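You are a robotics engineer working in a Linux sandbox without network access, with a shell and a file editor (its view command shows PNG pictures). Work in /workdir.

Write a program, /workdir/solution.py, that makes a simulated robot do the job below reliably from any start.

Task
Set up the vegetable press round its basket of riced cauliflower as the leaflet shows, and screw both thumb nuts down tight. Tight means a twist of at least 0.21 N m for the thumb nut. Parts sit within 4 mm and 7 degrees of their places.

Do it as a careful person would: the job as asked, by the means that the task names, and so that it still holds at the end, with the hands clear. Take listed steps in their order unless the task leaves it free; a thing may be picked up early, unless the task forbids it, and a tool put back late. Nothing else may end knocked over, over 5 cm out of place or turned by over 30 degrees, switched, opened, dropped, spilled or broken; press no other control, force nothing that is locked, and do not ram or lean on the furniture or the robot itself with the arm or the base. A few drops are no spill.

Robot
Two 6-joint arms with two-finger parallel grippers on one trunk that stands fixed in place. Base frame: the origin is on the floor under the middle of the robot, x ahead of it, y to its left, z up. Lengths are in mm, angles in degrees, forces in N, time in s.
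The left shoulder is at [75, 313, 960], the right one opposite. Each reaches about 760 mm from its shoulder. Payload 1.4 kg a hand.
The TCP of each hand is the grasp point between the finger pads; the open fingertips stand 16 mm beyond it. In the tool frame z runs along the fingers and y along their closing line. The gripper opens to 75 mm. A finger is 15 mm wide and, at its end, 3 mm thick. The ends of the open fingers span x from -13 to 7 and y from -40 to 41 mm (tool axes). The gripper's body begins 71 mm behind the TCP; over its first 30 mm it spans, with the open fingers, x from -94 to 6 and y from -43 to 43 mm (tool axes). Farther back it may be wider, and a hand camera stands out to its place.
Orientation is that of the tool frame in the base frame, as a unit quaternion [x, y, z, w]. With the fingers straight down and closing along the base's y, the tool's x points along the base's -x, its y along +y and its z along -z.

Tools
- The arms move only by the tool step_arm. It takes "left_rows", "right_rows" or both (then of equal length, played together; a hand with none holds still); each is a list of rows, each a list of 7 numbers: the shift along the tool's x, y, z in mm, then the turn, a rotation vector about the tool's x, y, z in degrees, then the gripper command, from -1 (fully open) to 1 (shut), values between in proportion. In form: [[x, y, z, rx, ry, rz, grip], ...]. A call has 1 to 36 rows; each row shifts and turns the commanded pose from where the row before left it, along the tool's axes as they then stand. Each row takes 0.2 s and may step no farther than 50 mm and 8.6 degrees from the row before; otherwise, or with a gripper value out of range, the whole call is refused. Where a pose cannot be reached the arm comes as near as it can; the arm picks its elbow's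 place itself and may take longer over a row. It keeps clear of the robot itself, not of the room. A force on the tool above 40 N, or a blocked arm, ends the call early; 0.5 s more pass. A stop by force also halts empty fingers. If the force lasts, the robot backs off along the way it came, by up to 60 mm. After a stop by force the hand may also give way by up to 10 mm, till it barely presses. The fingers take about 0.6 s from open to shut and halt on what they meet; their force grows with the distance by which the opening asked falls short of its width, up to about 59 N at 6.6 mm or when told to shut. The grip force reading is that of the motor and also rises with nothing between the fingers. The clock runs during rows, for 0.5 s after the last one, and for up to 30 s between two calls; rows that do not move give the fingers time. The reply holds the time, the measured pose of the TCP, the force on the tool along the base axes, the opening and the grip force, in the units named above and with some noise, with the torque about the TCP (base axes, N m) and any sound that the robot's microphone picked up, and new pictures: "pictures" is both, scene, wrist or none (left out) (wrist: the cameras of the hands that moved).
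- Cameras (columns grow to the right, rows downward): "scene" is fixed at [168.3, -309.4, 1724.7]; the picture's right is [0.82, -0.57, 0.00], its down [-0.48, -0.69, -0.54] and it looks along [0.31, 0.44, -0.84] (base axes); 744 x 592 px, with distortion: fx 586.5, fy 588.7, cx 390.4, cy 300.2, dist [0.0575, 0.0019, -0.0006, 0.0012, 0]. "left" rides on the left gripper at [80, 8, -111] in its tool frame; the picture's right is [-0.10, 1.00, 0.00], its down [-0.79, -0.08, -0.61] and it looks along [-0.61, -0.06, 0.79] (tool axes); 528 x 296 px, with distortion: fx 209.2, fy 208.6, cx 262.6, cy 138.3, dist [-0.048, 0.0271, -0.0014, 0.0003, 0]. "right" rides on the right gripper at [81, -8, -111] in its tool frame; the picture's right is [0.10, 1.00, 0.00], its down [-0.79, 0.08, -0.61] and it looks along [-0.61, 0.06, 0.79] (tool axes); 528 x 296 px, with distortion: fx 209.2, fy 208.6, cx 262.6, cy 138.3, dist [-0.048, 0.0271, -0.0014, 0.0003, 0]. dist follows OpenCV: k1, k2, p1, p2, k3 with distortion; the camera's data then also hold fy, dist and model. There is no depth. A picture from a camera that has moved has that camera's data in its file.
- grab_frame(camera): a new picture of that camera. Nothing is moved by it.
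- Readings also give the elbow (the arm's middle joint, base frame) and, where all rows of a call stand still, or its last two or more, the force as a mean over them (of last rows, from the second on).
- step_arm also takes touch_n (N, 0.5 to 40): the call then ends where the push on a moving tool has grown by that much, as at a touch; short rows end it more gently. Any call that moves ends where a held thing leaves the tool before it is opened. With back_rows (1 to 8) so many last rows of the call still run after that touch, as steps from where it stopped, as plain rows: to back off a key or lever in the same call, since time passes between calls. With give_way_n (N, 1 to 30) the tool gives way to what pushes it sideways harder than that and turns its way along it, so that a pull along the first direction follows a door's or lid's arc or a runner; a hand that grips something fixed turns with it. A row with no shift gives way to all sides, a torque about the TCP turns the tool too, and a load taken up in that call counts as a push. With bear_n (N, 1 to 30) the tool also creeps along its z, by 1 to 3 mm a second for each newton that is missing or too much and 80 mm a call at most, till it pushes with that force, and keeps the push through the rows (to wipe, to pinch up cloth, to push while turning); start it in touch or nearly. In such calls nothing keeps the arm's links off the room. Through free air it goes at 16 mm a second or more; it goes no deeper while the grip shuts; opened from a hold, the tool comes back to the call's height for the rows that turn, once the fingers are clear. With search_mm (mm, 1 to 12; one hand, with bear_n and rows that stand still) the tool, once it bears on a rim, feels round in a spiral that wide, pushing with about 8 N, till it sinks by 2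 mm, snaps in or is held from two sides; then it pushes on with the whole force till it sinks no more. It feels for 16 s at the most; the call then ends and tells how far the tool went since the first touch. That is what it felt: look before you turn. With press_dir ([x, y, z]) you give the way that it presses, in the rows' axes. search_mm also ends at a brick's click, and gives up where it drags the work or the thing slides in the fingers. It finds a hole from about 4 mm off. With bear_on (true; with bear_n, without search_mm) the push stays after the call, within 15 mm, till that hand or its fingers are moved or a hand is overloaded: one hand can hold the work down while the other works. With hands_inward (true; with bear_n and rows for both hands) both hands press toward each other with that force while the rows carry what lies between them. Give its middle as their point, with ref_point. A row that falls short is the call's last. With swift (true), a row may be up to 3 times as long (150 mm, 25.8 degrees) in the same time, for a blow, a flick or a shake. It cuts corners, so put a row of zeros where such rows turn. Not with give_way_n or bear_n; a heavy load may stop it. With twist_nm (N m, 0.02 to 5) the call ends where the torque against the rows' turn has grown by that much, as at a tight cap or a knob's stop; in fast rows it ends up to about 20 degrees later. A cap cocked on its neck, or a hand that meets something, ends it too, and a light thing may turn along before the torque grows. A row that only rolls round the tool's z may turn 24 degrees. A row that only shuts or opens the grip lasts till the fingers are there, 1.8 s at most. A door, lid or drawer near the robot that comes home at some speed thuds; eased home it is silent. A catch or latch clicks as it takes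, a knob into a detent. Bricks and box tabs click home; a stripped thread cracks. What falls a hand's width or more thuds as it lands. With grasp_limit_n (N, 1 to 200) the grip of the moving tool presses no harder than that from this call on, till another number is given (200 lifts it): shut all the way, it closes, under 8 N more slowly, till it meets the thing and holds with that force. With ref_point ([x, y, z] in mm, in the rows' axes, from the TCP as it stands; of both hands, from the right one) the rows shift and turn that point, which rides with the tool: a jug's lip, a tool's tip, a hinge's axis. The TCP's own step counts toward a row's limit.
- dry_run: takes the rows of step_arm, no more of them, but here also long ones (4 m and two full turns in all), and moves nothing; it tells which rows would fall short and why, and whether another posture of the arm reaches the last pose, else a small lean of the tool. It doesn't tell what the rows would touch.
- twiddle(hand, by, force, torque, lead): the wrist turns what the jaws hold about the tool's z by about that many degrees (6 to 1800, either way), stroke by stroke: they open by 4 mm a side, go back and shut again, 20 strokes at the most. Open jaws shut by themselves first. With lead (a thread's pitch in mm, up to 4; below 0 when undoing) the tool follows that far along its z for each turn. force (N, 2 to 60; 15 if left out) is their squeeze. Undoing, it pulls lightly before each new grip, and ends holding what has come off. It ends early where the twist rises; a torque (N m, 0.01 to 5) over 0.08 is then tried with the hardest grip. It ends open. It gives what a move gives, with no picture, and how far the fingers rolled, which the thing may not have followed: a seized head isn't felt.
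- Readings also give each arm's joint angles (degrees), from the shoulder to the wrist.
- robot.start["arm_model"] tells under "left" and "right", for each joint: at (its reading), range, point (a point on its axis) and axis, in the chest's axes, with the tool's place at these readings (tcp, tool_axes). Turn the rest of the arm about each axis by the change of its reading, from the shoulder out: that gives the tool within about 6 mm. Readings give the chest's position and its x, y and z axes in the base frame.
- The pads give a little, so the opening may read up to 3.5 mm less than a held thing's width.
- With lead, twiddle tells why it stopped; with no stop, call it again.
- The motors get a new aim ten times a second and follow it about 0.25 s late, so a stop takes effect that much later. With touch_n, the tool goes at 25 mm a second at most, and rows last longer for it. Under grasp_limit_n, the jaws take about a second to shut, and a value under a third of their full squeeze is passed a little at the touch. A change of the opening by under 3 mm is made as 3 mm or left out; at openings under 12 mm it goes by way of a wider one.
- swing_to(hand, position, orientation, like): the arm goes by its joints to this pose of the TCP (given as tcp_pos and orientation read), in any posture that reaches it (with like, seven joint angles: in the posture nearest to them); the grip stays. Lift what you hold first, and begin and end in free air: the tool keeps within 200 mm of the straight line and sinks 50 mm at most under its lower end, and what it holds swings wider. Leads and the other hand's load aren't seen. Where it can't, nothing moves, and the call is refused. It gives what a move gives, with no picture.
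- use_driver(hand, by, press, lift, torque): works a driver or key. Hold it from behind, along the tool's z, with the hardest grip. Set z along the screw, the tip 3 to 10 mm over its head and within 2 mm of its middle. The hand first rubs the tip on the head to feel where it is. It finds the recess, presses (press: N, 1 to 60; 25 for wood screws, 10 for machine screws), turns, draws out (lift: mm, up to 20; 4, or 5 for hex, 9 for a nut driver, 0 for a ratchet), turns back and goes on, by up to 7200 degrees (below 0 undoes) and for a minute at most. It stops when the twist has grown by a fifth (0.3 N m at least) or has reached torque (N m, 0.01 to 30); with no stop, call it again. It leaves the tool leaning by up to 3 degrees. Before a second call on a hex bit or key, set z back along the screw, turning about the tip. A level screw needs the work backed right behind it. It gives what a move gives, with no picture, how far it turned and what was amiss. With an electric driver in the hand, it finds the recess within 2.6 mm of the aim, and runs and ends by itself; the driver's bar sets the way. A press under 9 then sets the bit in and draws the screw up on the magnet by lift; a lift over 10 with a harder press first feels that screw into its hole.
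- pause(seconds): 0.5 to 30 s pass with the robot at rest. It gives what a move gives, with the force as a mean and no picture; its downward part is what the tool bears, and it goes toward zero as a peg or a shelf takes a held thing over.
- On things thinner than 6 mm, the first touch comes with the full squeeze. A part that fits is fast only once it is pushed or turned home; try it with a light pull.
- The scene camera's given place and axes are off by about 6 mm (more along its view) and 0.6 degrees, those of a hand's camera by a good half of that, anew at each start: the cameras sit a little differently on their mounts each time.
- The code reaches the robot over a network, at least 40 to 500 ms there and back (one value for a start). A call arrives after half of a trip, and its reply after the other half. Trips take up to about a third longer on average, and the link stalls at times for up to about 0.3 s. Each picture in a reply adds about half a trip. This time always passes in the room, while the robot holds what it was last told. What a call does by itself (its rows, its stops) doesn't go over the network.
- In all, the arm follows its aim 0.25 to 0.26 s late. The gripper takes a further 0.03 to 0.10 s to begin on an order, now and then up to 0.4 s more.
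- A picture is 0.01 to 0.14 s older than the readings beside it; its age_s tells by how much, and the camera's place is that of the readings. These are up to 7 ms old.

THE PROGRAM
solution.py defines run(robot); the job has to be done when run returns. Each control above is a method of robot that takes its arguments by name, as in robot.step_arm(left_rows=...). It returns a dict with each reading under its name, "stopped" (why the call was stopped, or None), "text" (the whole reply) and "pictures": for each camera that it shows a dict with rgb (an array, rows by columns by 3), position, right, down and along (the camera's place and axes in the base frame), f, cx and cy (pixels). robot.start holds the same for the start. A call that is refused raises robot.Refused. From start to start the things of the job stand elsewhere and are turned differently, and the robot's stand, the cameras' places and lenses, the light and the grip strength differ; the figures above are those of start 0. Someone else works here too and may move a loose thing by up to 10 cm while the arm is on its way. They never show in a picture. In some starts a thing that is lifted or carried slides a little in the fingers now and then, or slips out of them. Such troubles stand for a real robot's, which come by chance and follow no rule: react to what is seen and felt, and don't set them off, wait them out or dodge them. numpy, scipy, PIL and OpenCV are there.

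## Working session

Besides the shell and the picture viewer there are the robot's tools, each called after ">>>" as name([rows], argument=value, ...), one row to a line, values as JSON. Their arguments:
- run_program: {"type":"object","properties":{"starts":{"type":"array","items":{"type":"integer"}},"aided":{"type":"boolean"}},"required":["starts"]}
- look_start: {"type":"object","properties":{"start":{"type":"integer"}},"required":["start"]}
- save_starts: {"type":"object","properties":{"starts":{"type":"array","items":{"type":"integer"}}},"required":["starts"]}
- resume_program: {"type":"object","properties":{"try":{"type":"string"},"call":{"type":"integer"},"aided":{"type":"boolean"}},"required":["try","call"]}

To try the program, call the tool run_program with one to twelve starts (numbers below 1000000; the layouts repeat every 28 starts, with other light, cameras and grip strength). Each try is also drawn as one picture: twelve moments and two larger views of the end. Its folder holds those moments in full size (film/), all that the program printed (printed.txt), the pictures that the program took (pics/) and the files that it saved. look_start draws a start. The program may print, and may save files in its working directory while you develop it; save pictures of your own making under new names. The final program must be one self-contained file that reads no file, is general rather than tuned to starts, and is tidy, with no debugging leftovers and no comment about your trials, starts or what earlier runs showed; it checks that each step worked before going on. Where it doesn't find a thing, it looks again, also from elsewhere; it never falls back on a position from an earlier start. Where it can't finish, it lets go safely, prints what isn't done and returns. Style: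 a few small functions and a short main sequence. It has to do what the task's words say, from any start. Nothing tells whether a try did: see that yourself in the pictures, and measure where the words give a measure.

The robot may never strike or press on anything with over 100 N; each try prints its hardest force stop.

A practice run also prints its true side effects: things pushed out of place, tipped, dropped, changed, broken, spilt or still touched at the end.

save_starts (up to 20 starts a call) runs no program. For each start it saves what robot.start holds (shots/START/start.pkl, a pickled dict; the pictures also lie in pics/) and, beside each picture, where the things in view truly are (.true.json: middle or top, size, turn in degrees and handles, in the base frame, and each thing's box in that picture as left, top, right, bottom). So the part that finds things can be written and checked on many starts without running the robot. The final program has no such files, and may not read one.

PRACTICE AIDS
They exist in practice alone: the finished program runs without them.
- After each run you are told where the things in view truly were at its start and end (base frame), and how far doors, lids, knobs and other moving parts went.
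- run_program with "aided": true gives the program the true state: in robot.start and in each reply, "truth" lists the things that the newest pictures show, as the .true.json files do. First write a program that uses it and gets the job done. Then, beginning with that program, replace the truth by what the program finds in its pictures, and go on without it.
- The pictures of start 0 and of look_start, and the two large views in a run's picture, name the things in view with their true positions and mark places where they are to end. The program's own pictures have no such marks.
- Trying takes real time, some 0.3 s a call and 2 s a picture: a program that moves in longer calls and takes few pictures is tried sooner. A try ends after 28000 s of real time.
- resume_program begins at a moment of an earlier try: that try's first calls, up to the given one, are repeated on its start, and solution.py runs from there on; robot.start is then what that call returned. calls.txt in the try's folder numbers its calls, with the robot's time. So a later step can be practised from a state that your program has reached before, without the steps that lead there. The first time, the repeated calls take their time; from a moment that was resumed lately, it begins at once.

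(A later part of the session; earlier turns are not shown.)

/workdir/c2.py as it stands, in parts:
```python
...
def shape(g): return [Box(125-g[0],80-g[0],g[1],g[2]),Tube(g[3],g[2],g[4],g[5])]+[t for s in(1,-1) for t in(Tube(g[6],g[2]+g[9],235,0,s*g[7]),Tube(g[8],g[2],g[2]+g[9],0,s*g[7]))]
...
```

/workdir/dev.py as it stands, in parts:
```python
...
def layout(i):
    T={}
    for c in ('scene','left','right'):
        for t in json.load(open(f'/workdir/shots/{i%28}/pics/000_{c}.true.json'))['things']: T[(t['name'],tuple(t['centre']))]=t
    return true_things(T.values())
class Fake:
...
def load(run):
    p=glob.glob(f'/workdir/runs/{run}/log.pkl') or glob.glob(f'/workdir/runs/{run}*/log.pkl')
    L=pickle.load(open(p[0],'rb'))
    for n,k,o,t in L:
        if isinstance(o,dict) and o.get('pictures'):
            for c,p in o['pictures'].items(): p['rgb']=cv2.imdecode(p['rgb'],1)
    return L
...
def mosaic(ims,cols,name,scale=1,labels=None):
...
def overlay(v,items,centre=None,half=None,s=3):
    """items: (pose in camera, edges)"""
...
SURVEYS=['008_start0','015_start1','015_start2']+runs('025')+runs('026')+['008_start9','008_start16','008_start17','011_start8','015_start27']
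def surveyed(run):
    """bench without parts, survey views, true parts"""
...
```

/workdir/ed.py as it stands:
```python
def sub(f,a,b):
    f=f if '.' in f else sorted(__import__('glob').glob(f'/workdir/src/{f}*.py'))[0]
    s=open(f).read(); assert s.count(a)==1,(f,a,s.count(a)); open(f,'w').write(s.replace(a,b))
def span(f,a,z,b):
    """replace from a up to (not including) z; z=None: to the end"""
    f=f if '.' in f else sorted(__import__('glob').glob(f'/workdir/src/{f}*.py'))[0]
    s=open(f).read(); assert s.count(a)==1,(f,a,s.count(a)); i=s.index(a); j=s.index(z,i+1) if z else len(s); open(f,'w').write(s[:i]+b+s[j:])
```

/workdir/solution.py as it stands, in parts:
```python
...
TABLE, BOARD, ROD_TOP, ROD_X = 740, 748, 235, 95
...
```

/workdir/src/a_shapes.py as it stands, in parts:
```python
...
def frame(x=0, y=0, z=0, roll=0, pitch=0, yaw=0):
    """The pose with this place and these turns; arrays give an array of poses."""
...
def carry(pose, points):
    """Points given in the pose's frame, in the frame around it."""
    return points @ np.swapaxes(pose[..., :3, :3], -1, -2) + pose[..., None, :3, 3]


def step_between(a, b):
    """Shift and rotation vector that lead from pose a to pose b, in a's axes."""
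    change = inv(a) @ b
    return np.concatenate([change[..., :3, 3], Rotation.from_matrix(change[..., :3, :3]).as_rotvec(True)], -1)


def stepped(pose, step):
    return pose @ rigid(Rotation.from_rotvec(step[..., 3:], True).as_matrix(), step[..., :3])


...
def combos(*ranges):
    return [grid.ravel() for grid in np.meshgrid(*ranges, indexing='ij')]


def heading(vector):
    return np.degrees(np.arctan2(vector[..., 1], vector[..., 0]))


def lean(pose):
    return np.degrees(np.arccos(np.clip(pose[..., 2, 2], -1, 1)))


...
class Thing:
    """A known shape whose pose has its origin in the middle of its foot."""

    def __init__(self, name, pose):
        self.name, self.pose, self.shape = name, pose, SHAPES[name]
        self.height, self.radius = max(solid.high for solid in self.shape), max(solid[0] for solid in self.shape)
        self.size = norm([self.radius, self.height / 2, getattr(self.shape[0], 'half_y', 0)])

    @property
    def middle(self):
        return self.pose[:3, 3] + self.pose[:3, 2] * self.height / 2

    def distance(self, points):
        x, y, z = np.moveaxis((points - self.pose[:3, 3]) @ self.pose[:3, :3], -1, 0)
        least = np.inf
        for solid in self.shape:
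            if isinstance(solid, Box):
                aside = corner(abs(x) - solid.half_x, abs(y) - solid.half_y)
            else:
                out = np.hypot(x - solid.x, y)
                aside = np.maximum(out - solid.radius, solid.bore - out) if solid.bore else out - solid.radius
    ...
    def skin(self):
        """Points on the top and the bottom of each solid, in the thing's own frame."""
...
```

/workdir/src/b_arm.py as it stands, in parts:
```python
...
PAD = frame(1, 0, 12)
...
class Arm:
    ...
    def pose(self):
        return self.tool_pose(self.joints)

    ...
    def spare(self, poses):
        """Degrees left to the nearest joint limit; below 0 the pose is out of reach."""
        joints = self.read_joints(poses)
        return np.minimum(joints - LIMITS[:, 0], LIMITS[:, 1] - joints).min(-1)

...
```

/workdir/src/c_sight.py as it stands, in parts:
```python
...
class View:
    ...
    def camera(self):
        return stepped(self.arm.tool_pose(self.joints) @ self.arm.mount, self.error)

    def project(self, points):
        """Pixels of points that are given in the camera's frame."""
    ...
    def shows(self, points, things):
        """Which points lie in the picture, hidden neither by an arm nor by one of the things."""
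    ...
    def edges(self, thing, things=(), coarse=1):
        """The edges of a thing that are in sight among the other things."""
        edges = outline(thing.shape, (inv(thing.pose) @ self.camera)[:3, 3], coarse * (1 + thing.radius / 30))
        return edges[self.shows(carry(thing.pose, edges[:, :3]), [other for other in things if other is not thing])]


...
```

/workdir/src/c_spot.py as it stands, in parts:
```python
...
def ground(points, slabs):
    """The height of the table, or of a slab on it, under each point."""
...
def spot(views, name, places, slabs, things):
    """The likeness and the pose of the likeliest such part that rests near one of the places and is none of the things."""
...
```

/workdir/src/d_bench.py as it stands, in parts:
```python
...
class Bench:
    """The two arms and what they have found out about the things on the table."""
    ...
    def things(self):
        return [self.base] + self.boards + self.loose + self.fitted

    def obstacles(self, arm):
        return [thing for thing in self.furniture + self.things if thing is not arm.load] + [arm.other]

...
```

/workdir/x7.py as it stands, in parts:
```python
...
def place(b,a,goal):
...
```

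```bash
cd /workdir && cp src/e_handling.py old_e.txt && rm src/e_handling.py && cat > src/e_plan.py <<'E'


# ---------------------------------------------------------------- planning how to hold and move a part

# How thick a part is where it is gripped, how high, how deep the fingers may reach beyond, and how far off its axis.
Grip = namedtuple('Grip', 'width height depths asides alongs', defaults=((0,), (0,)))
GRIPS = {
    'drip pan': Grip(3.5, 24, (12,), (66.2, -66.2)),
    'drain grid': Grip(4.2, 24, (8,), (48.1, -48.1)),
    'basket': Grip(3, 74, (16,), (43.5, -43.5)),
    'press plate': Grip(21, 26, (6,)),
    'pusher block': Grip(42, 44, (8,)),
    'cross bar': Grip(36, 12, (4,), alongs=(0, 20, -20)),
    'spring': Grip(17, 26, (6, 1.5)),
    'collar': Grip(22, 7.5, (0,)),
    'thumb nut': Grip(32, 17, (3,)),
}
PLAY = 12  # how much wider than a part the fingers open
BACK_OFF = frame(z=-30)
RELAY = 2.5  # putting a part down on its way weighs as much as this risk
Leg = namedtuple('Leg', 'risk arm hold goal')


def holds(name):
    """Poses of the part in the tool's frame in which it can be held, and their drawbacks."""
    grip = GRIPS[name]
    tilt, depth, aside, along = combos(np.arange(-45, 136, 5), grip.depths, grip.asides, grip.alongs)
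    tools = frame(along, aside, grip.height, pitch=202 - tilt) @ frame(z=depth, pitch=-22) @ inv(PAD)
    return inv(tools), ((tilt - 22) / 70) ** 2 + abs(along) / 100 + (grip.depths[0] - depth) / 15


def spins(part):
    """Turns that leave the part looking the same."""
    flips = (0, 180) if part.name in ('pusher block', 'cross bar', 'spring', 'collar') else (0,)
    flip, yaw = combos(flips, np.arange(0, 360, 180 if part.name == 'cross bar' else 10))
    return frame(z=part.height / 2, pitch=flip, yaw=yaw) @ frame(z=-part.height / 2)


def access(bench, arm, part, pose, rise, some_holds):
    """For each hold, the tool's best pose to lift the part by the rise from that pose, or to lower it there, and its risk."""
    obstacles = [thing for thing in bench.furniture + bench.things if thing is not part] + [Thing(part.name, pose)]
    tools = pose @ spins(part) @ inv(some_holds)[:, None]
    gaps, free = np.full(tools.shape[:2] + (3,), 999.), tools[..., 2, 2] < .2
    for way in (tools, frame(z=rise) @ tools, tools @ BACK_OFF, frame(z=rise / 2) @ tools):
        if free.any():
            gaps[free] = np.minimum(gaps[free], arm.gaps(way[free], obstacles, GRIPS[part.name].width + PLAY))
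            free &= (gaps > [6, 3, -1.5]).all(-1)
    risks = np.where(free, np.exp(-gaps.clip(-5) / [30, 12, 3]) @ [2, 2, .5], np.inf)
    return tools[np.arange(len(tools)), risks.argmin(1)], risks.min(1)


def rests(bench, part, count):
    """Free, level places on and between the boards where the part can be put down."""
    draw, (left, right) = bench.rng.uniform, (board.pose for board in bench.boards)
    pitch = bench.rng.choice((0, 0, 90) if lean(part.pose) > 60 else (0,), 1000)
    poses = stepped(left, draw(-.1, 1.1, (1000, 1)) * step_between(left, right)) @ frame(draw(-110, 80, 1000), pitch=pitch, yaw=draw(0, 360, 1000))
    points = np.hstack([carry(poses, part.skin()) + shift for shift in np.transpose(combos((-12, 12), (-12, 12), 0))])
    floors = ground(points, bench.slabs)
    lifts = (floors - points[..., 2]).max(1)
    room = np.min([thing.distance(points + np.outer(lifts, [0, 0, 1])[:, None]) for thing in [bench.base] + bench.loose if thing is not part], (0, 2))
    return (frame(z=lifts) @ poses)[(np.ptp(floors, 1) == 0) & (room > 15)][:count]


def first_leg(bench, part, stations, rise):
    """The first leg of the least risky way by which the part gets to the last station, from that high above it."""
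    (some_holds, drawbacks), poses = holds(part.name), [part.pose, *stations]
    found = [[access(bench, arm, part, pose, rise if pose is poses[-1] else 30, some_holds) for arm in bench.arms] for pose in poses]
    risks = np.array([[risk for _, risk in row] for row in found])
    # A small part rights itself if it is let go a little askew, as if it were in a neighbouring hold.
    askew = norm(step_between(*(some_holds[k] for k in combos(*2 * [range(len(some_holds))]))), axis=1).reshape(len(some_holds), -1)
    changes = np.where(askew < (17 if part.size < 25 else 1), (askew / 15) ** 2, np.inf) + risks[..., None, :]
    legs = risks[:, None] + np.concatenate([changes[:-1].min(-1) + RELAY, risks[-1:]]) + drawbacks
    onward = np.r_[np.full(len(stations), np.inf), 0]
    for _ in range(3):
        onward[1:-1] = (legs.min((2, 3)) + onward).min(1)[1:-1]
    totals = legs[0] + onward[:, None, None]
    station, arm, hold = np.unravel_index(totals.argmin(), totals.shape)
    goal = found[station][arm][0][changes[station, arm, hold].argmin()] @ some_holds[hold]
    return Leg(totals.min(), bench.arms[arm], some_holds[hold], goal if station < len(stations) else None)


class Seat:
    """A part's place in the press. Heights are those of its foot above the table."""

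    def __init__(self, bench, name, x, mouth, bottom):
        self.bench, self.name, self.x, self.mouth, self.bottom = bench, name, x, mouth, bottom
        self.safe = max(bottom, mouth - 30)  # from here on the part finds its way by itself
        self.rise = mouth - self.safe + 12

    def at(self, height):
        return self.bench.base.pose @ frame(self.x, 0, height)

    def leg(self, part, relays=0):
        return first_leg(self.bench, part, [*rests(self.bench, part, relays), self.at(self.safe)], self.rise)


# The leaflet's steps: how high each part's foot is where it first meets the press, and in its place.
STEPS = {'drip pan': (36, 30), 'drain grid': (51, 34), 'basket': (58, 40), 'press plate': (111, 90), 'pusher block': (124, 100),
         'cross bar': (235, 160), 'spring': (235, 178), 'collar': (235, 213.5), 'thumb nut': (235, 229.5)}
PAIRED = 'spring', 'collar', 'thumb nut'


def seats_for(bench, name):
    return [Seat(bench, name, x, *STEPS[name]) for x in ((ROD_X, -ROD_X) if name in PAIRED else (0,))]
E
python3 - <<'E'
from ed import *
sub('d',"""    def obstacles(self, arm):""","""    @property
    def slabs(self):
        return [self.base] + self.boards

    def obstacles(self, arm):""")
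sub('d',"return [self.base] + self.boards + self.loose + self.fitted","return self.slabs + self.loose + self.fitted")
E
cat > p1.py <<'E'
from dev import *
from scipy.optimize import linear_sum_assignment
for i in (range(int(sys.argv[1]),28,2) if len(sys.argv)==2 else map(int,sys.argv[2:])):
    L=layout(i);b=Bench(Fake(i));b.base=L[0];b.boards=sorted([t for t in L if t.name=='board'],key=lambda t:-t.pose[1,3]);b.loose=[t for t in L if t.name in GRIPS]
    b.furniture+=[t for t in L if t.name=='leaflet']+[Thing('wall', b.boards[-1].pose @ frame(y=-390))]
    s=f'{i:2d}';t0=time.time()
    for n in STEPS:
        S=seats_for(b,n);P=[t for t in b.loose if t.name==n];G=[[q.leg(p) for q in S] for p in P]
        for r,c in zip(*linear_sum_assignment(np.clip([[g.risk for g in row] for row in G],0,6))):
            part,seat,g=P[r],S[c],G[r][c];t=f" {n.split()[-1][:3]}{'' if lean(part.pose)<15 else round(lean(part.pose))}:"
            if g.risk<1.5: t=''
            for k in range(3):
                if g.risk>RELAY+1: g=seat.leg(part,14)
                if t: t+=f"{g.arm.name[0]}{(180-np.degrees(np.arctan2(g.hold[2,0],g.hold[2,2]))+180)%360-180:.0f}/{g.risk:.1f},"
                if g.goal is None or g.risk>99: break
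                part.pose=g.goal if lean(g.goal)>40 and lean(g.goal)<140 else frame(*Thing(n,g.goal).middle[:2],ground(g.goal[None,:3,3],b.slabs)[0],yaw=heading(g.goal[:,0]));g=seat.leg(part)
            s+=t;b.loose.remove(part);part.pose=seat.at(seat.bottom);b.fitted.append(part)
    print(s,f'{time.time()-t0:.0f}s',flush=True)
E
(python3 p1.py 0 > o0.txt 2>&1 & python3 p1.py 1 > o1.txt 2>&1; wait; cat o0.txt o1.txt | sort -n)
```

```text
                                                             ~~~~~^^^
                                         ~~~~~^^^^^^^^^^^^^^^^^^^^^^^^^^
          ^^^^^^^^^^^^^
    S=seats_for(b,n);P=[t for t in b.loose if t.name==n];G=[[q.leg(p) for q in S] for p in P]
    draw, (left, right) = bench.rng.uniform, (board.pose for board in bench.boards)
    return first_leg(self.bench, part, [*rests(self.bench, part, relays), self.at(self.safe)], self.rise)
  File "/workdir/p1.py", line 8, in <module>
  File "/workdir/src/e_plan.py", line 54, in rests
  File "/workdir/src/e_plan.py", line 94, in leg
 0 bar:r20/3.4,l30/0.5, 8s
Traceback (most recent call last):
ValueError: not enough values to unpack (expected 2, got 1)
 1 9s
 2 8s
 3 bar:r10/4.2,l40/1.4, nut90:l85/2.8, 9s
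 4 8s
 5 nut90:l-45/inf, 11s
 6 9s
 7 col27:l-45/inf, 11s
 8 9s
 9 bar:r15/3.4,l30/0.6, 10s
10 bar:r-10/3.6,l35/0.6, 10s
11 bar:r50/1.9, 8s
12 10s
13 spr90:r75/1.7, 9s
14 bar:r15/3.9,l35/1.0, 9s
15 bar:r10/3.2,l20/0.5, spr90:r70/1.9, 10s
17 bar:r10/4.5,l50/1.6, 8s
19 spr90:l-45/2.7, 8s
21 8s
23 bar:r10/3.8,l45/1.1, 8s
25 bar:r-5/3.6,r35/0.6, spr90:l115/2.6, nut47:l90/1.7, 9s
27 9s
```

```bash
cd /workdir && python3 - <<'E'
from ed import *
sub('p1.py',"    b.furniture+=","    if len(b.boards)<2: b.boards=surveyed('008_start16')[0].boards\n    b.furniture+=")
E
cat > p2.py <<'E'
from dev import *
for i,n in ((5,'thumb nut'),(7,'collar'),(19,'collar'),(18,'thumb nut'),(22,'spring'),(24,'thumb nut')):
    L=layout(i);b=Bench(Fake(i));b.base=L[0];b.boards=sorted([t for t in L if t.name=='board'],key=lambda t:-t.pose[1,3]);b.loose=[t for t in L if t.name in PAIRED]
    for t in b.loose:
        if t.name==n and lean(t.pose)>15:
            P=carry(t.pose,t.skin());print(i,t.raw,'base',b.base.distance(P).min().round(),'boards',[x.distance(P).min().round() for x in b.boards],'low',P[:,2].min().round(1),[access(b,a,t,t.pose,30,holds(n)[0])[1].min().round(1) for a in b.arms])
E
(python3 p1.py x 16 18 20 22 24 26 & python3 p2.py; wait)
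```

```text
5 {'name': 'thumb nut', 'centre': [213.0, -158.0, 756.0], 'size': [31.0, 31.0, 21.0], 'yaw': -176.0, 'tilt': 90, 'foot_top_z': [740.0, 771.0], 'box': [413, 23, 439, 47]} base 52.0 boards [np.float64(280.0), np.float64(11.0)] low 740.5 [np.float64(inf), np.float64(inf)]
7 {'name': 'spring collar', 'centre': [202.0, 371.0, 749.0], 'size': [22.0, 22.0, 9.0], 'yaw': 92.0, 'tilt': 27, 'foot_top_z': [740.0, 759.0]} base 167.0 boards [np.float64(-0.0), np.float64(337.0)] low 740.0 [np.float64(inf), np.float64(inf)]
19 {'name': 'spring collar', 'centre': [427.0, 237.0, 749.0], 'size': [22.0, 22.0, 9.0], 'yaw': 177.0, 'tilt': 28, 'foot_top_z': [740.0, 759.0], 'box': [475, 113, 495, 127]} base 79.0 boards [np.float64(-0.0), np.float64(305.0)] low 739.9 [np.float64(0.2), np.float64(inf)]
18 {'name': 'thumb nut', 'centre': [406.0, 282.0, 756.0], 'size': [31.0, 31.0, 21.0], 'yaw': 1.0, 'tilt': 90, 'foot_top_z': [734.0, 777.0], 'box': [458, 127, 474, 141]} base 1.0 boards [np.float64(8.0), np.float64(285.0)] low 740.5 [np.float64(inf), np.float64(inf)]
22 {'name': 'spring', 'centre': [453.0, 303.0, 748.0], 'size': [17.0, 17.0, 36.0], 'yaw': -177.0, 'tilt': 90, 'foot_top_z': [737.0, 760.0], 'box': [498, 129, 528, 139]} base 16.0 boards [np.float64(12.0), np.float64(293.0)] low 739.5 [np.float64(0.5), np.float64(inf)]
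24 {'name': 'thumb nut', 'centre': [375.0, 27.0, 756.0], 'size': [31.0, 31.0, 21.0], 'yaw': -170.0, 'tilt': 90, 'foot_top_z': [734.0, 777.0], 'box': [311, 104, 324, 120]} base 1.0 boards [np.float64(284.0), np.float64(8.0)] low 740.5 [np.float64(inf), np.float64(inf)]
16 pan:l-45/inf, bar:r-35/4.2, spr:l55/1.7, 9s
18 bar:r20/4.2,l40/1.1, col23:l30/1.6, nut90:l-45/inf, 9s
20 spr90:r110/2.5, 9s
22 spr90:l90/2.6, 9s
24 bar:r-5/3.8,l35/0.7, nut90:l-45/inf, 11s
26 9s
```

```bash
cd /workdir && cat > d7.py <<'E'
from dev import *
os.makedirs('seen',exist_ok=True)
for run in SURVEYS[int(sys.argv[1])::2]:
    b,V,T=surveyed(run);b.loose=T;rng=np.random.default_rng(0);i=int(run[9:])%28
    for t in T:
        if lean(t.pose)>3:
            O=[u for u in b.things if u is not t];t.pose=spot(V,t.name,t.middle+rng.normal(0,4,(600,3)),b.slabs,O)[1]
            if t.name in PAIRED and i in (5,7,18,22,24,25):
                S=sorted([v for v in V if v.shows(t.middle[None],O)[0]],key=lambda v:norm(v.camera[:3,3]-t.middle))[:2]
                mosaic([overlay(v,[(inv(v.camera)@t.pose,v.edges(t,coarse=3))],v.project(carry(inv(v.camera),t.middle[None]))[0],55,2) for v in S],1,f'h{i}{t.name[-3:]}',1,[i,i])
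    pickle.dump([(t.name,t.pose) for t in b.things+b.furniture[1:2]],open(f'seen/{i}.pkl','wb'))
E
rm -f v/h*.png; (python3 d7.py 0 & python3 d7.py 1; wait); python3 -c "
import cv2,glob,numpy as np
cv2.imwrite('v/a.png',np.hstack([cv2.imread(f) for f in sorted(glob.glob('v/h*.png'))]))"
```

```text
(no output)
```

View /workdir/v/a.png

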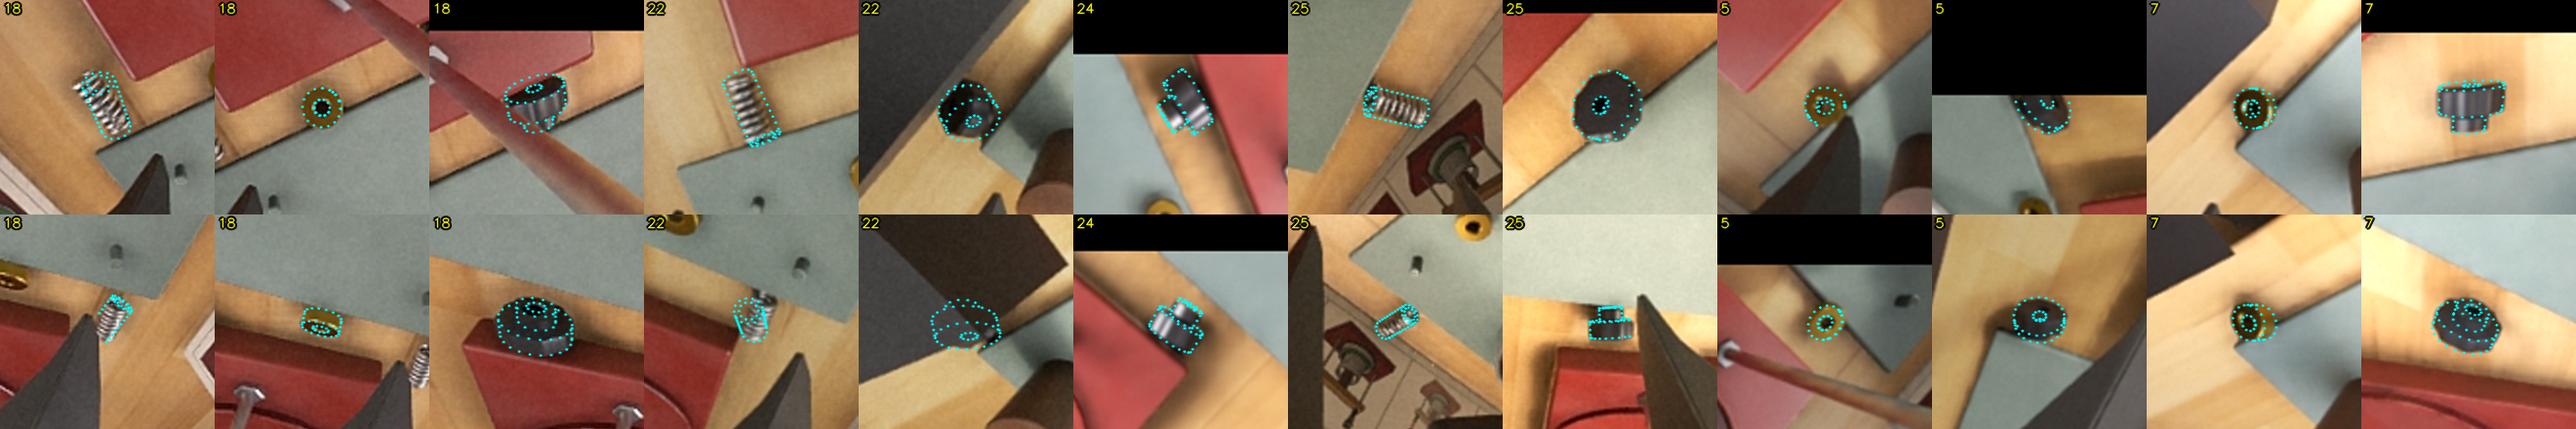

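```bash
cd /workdir && cat >> dev.py <<'E'
def seen_bench(i):
    b=Bench(Fake(i))
    if i==26:
        L=layout(i);b.base=L[0];b.boards=sorted([t for t in L if t.name=='board'],key=lambda t:-t.pose[1,3])
    else:
        L=[Thing(*x) for x in pickle.load(open(f'/workdir/seen/{i}.pkl','rb'))];b.base=L[0];b.boards=L[1:3]
    b.loose=[t for t in L if t.name in GRIPS];b.furniture+=[t for t in L if t.name=='leaflet']+[Thing('wall', b.boards[-1].pose @ frame(y=-390))]
    return b
E
python3 - <<'E'
from ed import *
span('p1.py',"    L=layout(i);","    s=f'{i:2d}'","    b=seen_bench(i)\n")
E
cat > p2.py <<'E'
from dev import *
for i,n in ((5,'thumb nut'),(7,'collar'),(18,'thumb nut'),(22,'thumb nut'),(24,'thumb nut'),(16,'drip pan')):
    b=seen_bench(i)
    for m in STEPS:
        if m==n: break
        for t,s in zip([t for t in b.loose if t.name==m],seats_for(b,m)): t.pose=s.at(s.bottom)
    for t in b.loose:
        if t.name==n and (lean(t.pose)>15 or i==16):
            print(i,n,t.middle,t.pose[:3,2],'base',b.base.pose[:2,3],heading(b.base.pose[:,0]).round())
            for a in b.arms:
                H=holds(n)[0];T=(t.pose@spins(t)@inv(H)[:,None]);k=np.argwhere(a.spare(T)>1);T=T[tuple(k.T)]
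                if not len(T): continue
                O=b.furniture+b.things;w=GRIPS[n].width+PLAY;g=(a.gaps(np.array([T,T@BACK_OFF,frame(z=30)@T]),O,w).min(0)-[6,3,-1.5]);j=(g/[5,3,1]).min(1).argmax()
                print('  ',a.name,'tilt',np.arange(-45,136,5)[k[j,0]*37//len(H)],'z',T[j,:3,2],'x',T[j,:3,0],g[j],[(o.name,a.gaps(T[j][None],[o],w)[0,1:].round()) for o in O if (a.gaps(T[j][None],[o],w)[0,1:]<np.minimum(a.gaps(T[j][None],[],w)[0,1:],[12,3])).any()])
E
python3 p2.py
```

```text
5 thumb nut [ 211.26 -162.31  753.28] [-0.13  0.85  0.51] base [359.69 -35.85] -94.0
   left tilt -45 z [-0.24 -0.31 -0.92] x [-0.42  0.89 -0.2 ] [211.59  -1.36   2.75] [('stand', array([2., 1.]))]
   right tilt 105 z [-0.33  0.66 -0.67] x [ 0.04 -0.7  -0.71] [108.58   7.89   4.51] [('board', array([11.,  3.]))]
7 collar [209.77 369.17 748.87] [-0.45  0.02  0.9 ] base [409.46 182.83] 27.0
   left tilt -45 z [-0.32  0.   -0.95] x [-0.95  0.03  0.32] [183.71   1.05   3.65] [('stand', array([4., 6.])), ('board', array([48.,  2.]))]
   right tilt 80 z [-0.47  0.77 -0.44] x [ 0.53 -0.15 -0.83] [ 40.17 -39.12 -10.37] [('stand', array([-36., -12.]))]
18 thumb nut [396.25 283.09 755.49] [-0.04 -0.99  0.12] base [447.34 143.27] -89.0
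   left tilt 125 z [ 0.16 -0.67 -0.73] x [ 0.16  0.74 -0.65] [31.11 11.13  2.79] [('base', array([29.,  1.]))]
   right tilt -45 z [ 0.51  0.62 -0.6 ] x [ 0.45 -0.78 -0.43] [166.95 -15.7   -4.95] [('stand', array([-11.,  -6.])), ('base', array([-2., -6.])), ('drip pan', array([-13.,  -6.])), ('drain grid', array([ 1., -6.])), ('basket', array([ 8., -6.]))]
22 thumb nut [180.52 318.72 753.12] [0.67 0.16 0.72] base [382.66 150.42] -87.0
   left tilt 10 z [-0.54 -0.14 -0.83] x [-0.82 -0.17  0.55] [196.37  11.6    6.21] []
   right tilt 70 z [-0.31  0.87 -0.38] x [-0.6  -0.49 -0.63] [233.29 -18.96  -6.94] [('stand', array([-16.,  -7.]))]
24 thumb nut [375.64  22.46 756.3 ] [-0.11  0.99 -0.08] base [435.33 161.92] -91.0
   left tilt -45 z [ 0.53 -0.7  -0.48] x [ 0.38  0.71 -0.6 ] [ 49.42 -12.57  -4.84] [('stand', array([-2., -6.])), ('base', array([-10.,  -6.]))]
   right tilt 135 z [ 0.17  0.67 -0.72] x [ 0.32 -0.73 -0.61] [219.91  21.86   0.81] []
16 drip pan [740.62  63.6  760.  ] [0. 0. 1.] base [ 476.47 -152.18] -29.0
   left tilt 60 z [ 0.85  0.18 -0.5 ] x [-0.49 -0.1  -0.87] [ 60.8  -20.     4.46] [('board', array([-17.,   9.])), ('drain grid', array([-11.,  16.]))]
```

```bash
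cd /workdir && python3 - <<'E'
from ed import *
sub('e',"""    tools = pose @ spins(part) @ inv(some_holds)[:, None]
    gaps,""","""    # A thin wall can be taken with the fingers canted: it lines up with them as they shut.
    spin, cant = combos(range(len(spins(part))), (0, 10, -10, 20, -20) if pose is part.pose and GRIPS[part.name].width < 6 else 0)
    tools = pose @ spins(part)[spin] @ inv(some_holds)[:, None] @ frame(z=8, roll=cant) @ frame(z=-8)
    gaps,""")
sub('e',"@ [2, 2, .5], np.inf)","@ [2, 2, .5] + abs(cant) / 20, np.inf)")
sub('e',"np.arange(-45, 136, 5)","np.arange(-60, 141, 5)")
sub('e',"'width height depths asides alongs'","'width heights depths asides alongs'")
for a,b in (("3.5, 24,","3.5, (24,),"),("4.2, 24,","4.2, (24,),"),("3, 74,","3, (74,),"),("21, 26,","21, (26,),"),("42, 44,","42, (44,),"),("36, 12,","36, (12,),"),("17, 26,","17, (26,),"),("22, 7.5,","22, (7.5,),"),("32, 17,","32, (17, 14),")): sub('e',a,b)
sub('e',"tilt, depth, aside, along = combos(np.arange(-60, 141, 5), grip.depths, grip.asides, grip.alongs)","tilt, height, depth, aside, along = combos(np.arange(-60, 141, 5), *grip[1:])")
sub('e',"frame(along, aside, grip.height,","frame(along, aside, height,")
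sub('e',"(grip.depths[0] - depth) / 15","(grip.depths[0] - depth + grip.heights[0] - height) / 15")
sub('d7.py',"open(f'seen/{i}.pkl','wb'))","open(f'seen/{i}.pkl','wb'));pickle.dump([a.errors for a in b.arms],open(f'seen/e{i}.pkl','wb'))")
sub('dev.py',"b.base=L[0];b.boards=L[1:3]\n","b.base=L[0];b.boards=L[1:3]\n        for a,e in zip(b.arms,pickle.load(open(f'/workdir/seen/e{i}.pkl','rb'))): a.errors=e\n")
E
(python3 d7.py 0 & python3 d7.py 1; wait);(python3 p1.py 0 > o0.txt 2>&1 & python3 p1.py 1 > o1.txt 2>&1; wait; cat o0.txt o1.txt | sort -n)
```

```text
 0 bar:r20/3.3,l30/0.5, 12s
 1 14s
 2 12s
 3 bar:r10/4.2,l40/1.4, 13s
 4 12s
 5 col39:l-60/3.2, nut59:l-50/2.9, 14s
 6 13s
 7 bar:r45/2.8, col26:l-55/2.3, nut85:l95/2.3, 13s
 8 14s
 9 bar:r40/2.0, 14s
10 bar:r-10/3.6,l35/0.6, 15s
11 bar:r50/1.8, 13s
12 bar:r20/1.6, 14s
13 spr101:r-40/1.5, 13s
14 bar:r20/3.7,l35/0.9, 13s
15 bar:r5/3.2,l15/0.5, spr89:r-55/2.2, 15s
16 pan:l45/3.4, bar:r-15/3.7,r25/0.5, spr:l-60/inf, col:l50/1.6, 14s
17 bar:r15/4.5,l50/1.8, 11s
18 bar:r20/4.1,l35/0.9, spr110:l85/2.1, nut83:l105/5.8,l60/0.5, 16s
19 12s
20 13s
21 13s
22 13s
23 bar:r25/3.5,l30/0.5, nut89:r100/1.5, 13s
24 bar:r-5/3.8,l35/0.8, nut95:l-60/3.3, 14s
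25 bar:r-5/3.4,r35/0.5, spr93:l-50/1.8, 15s
26 13s
27 nut45:l-55/1.7, 14s
```

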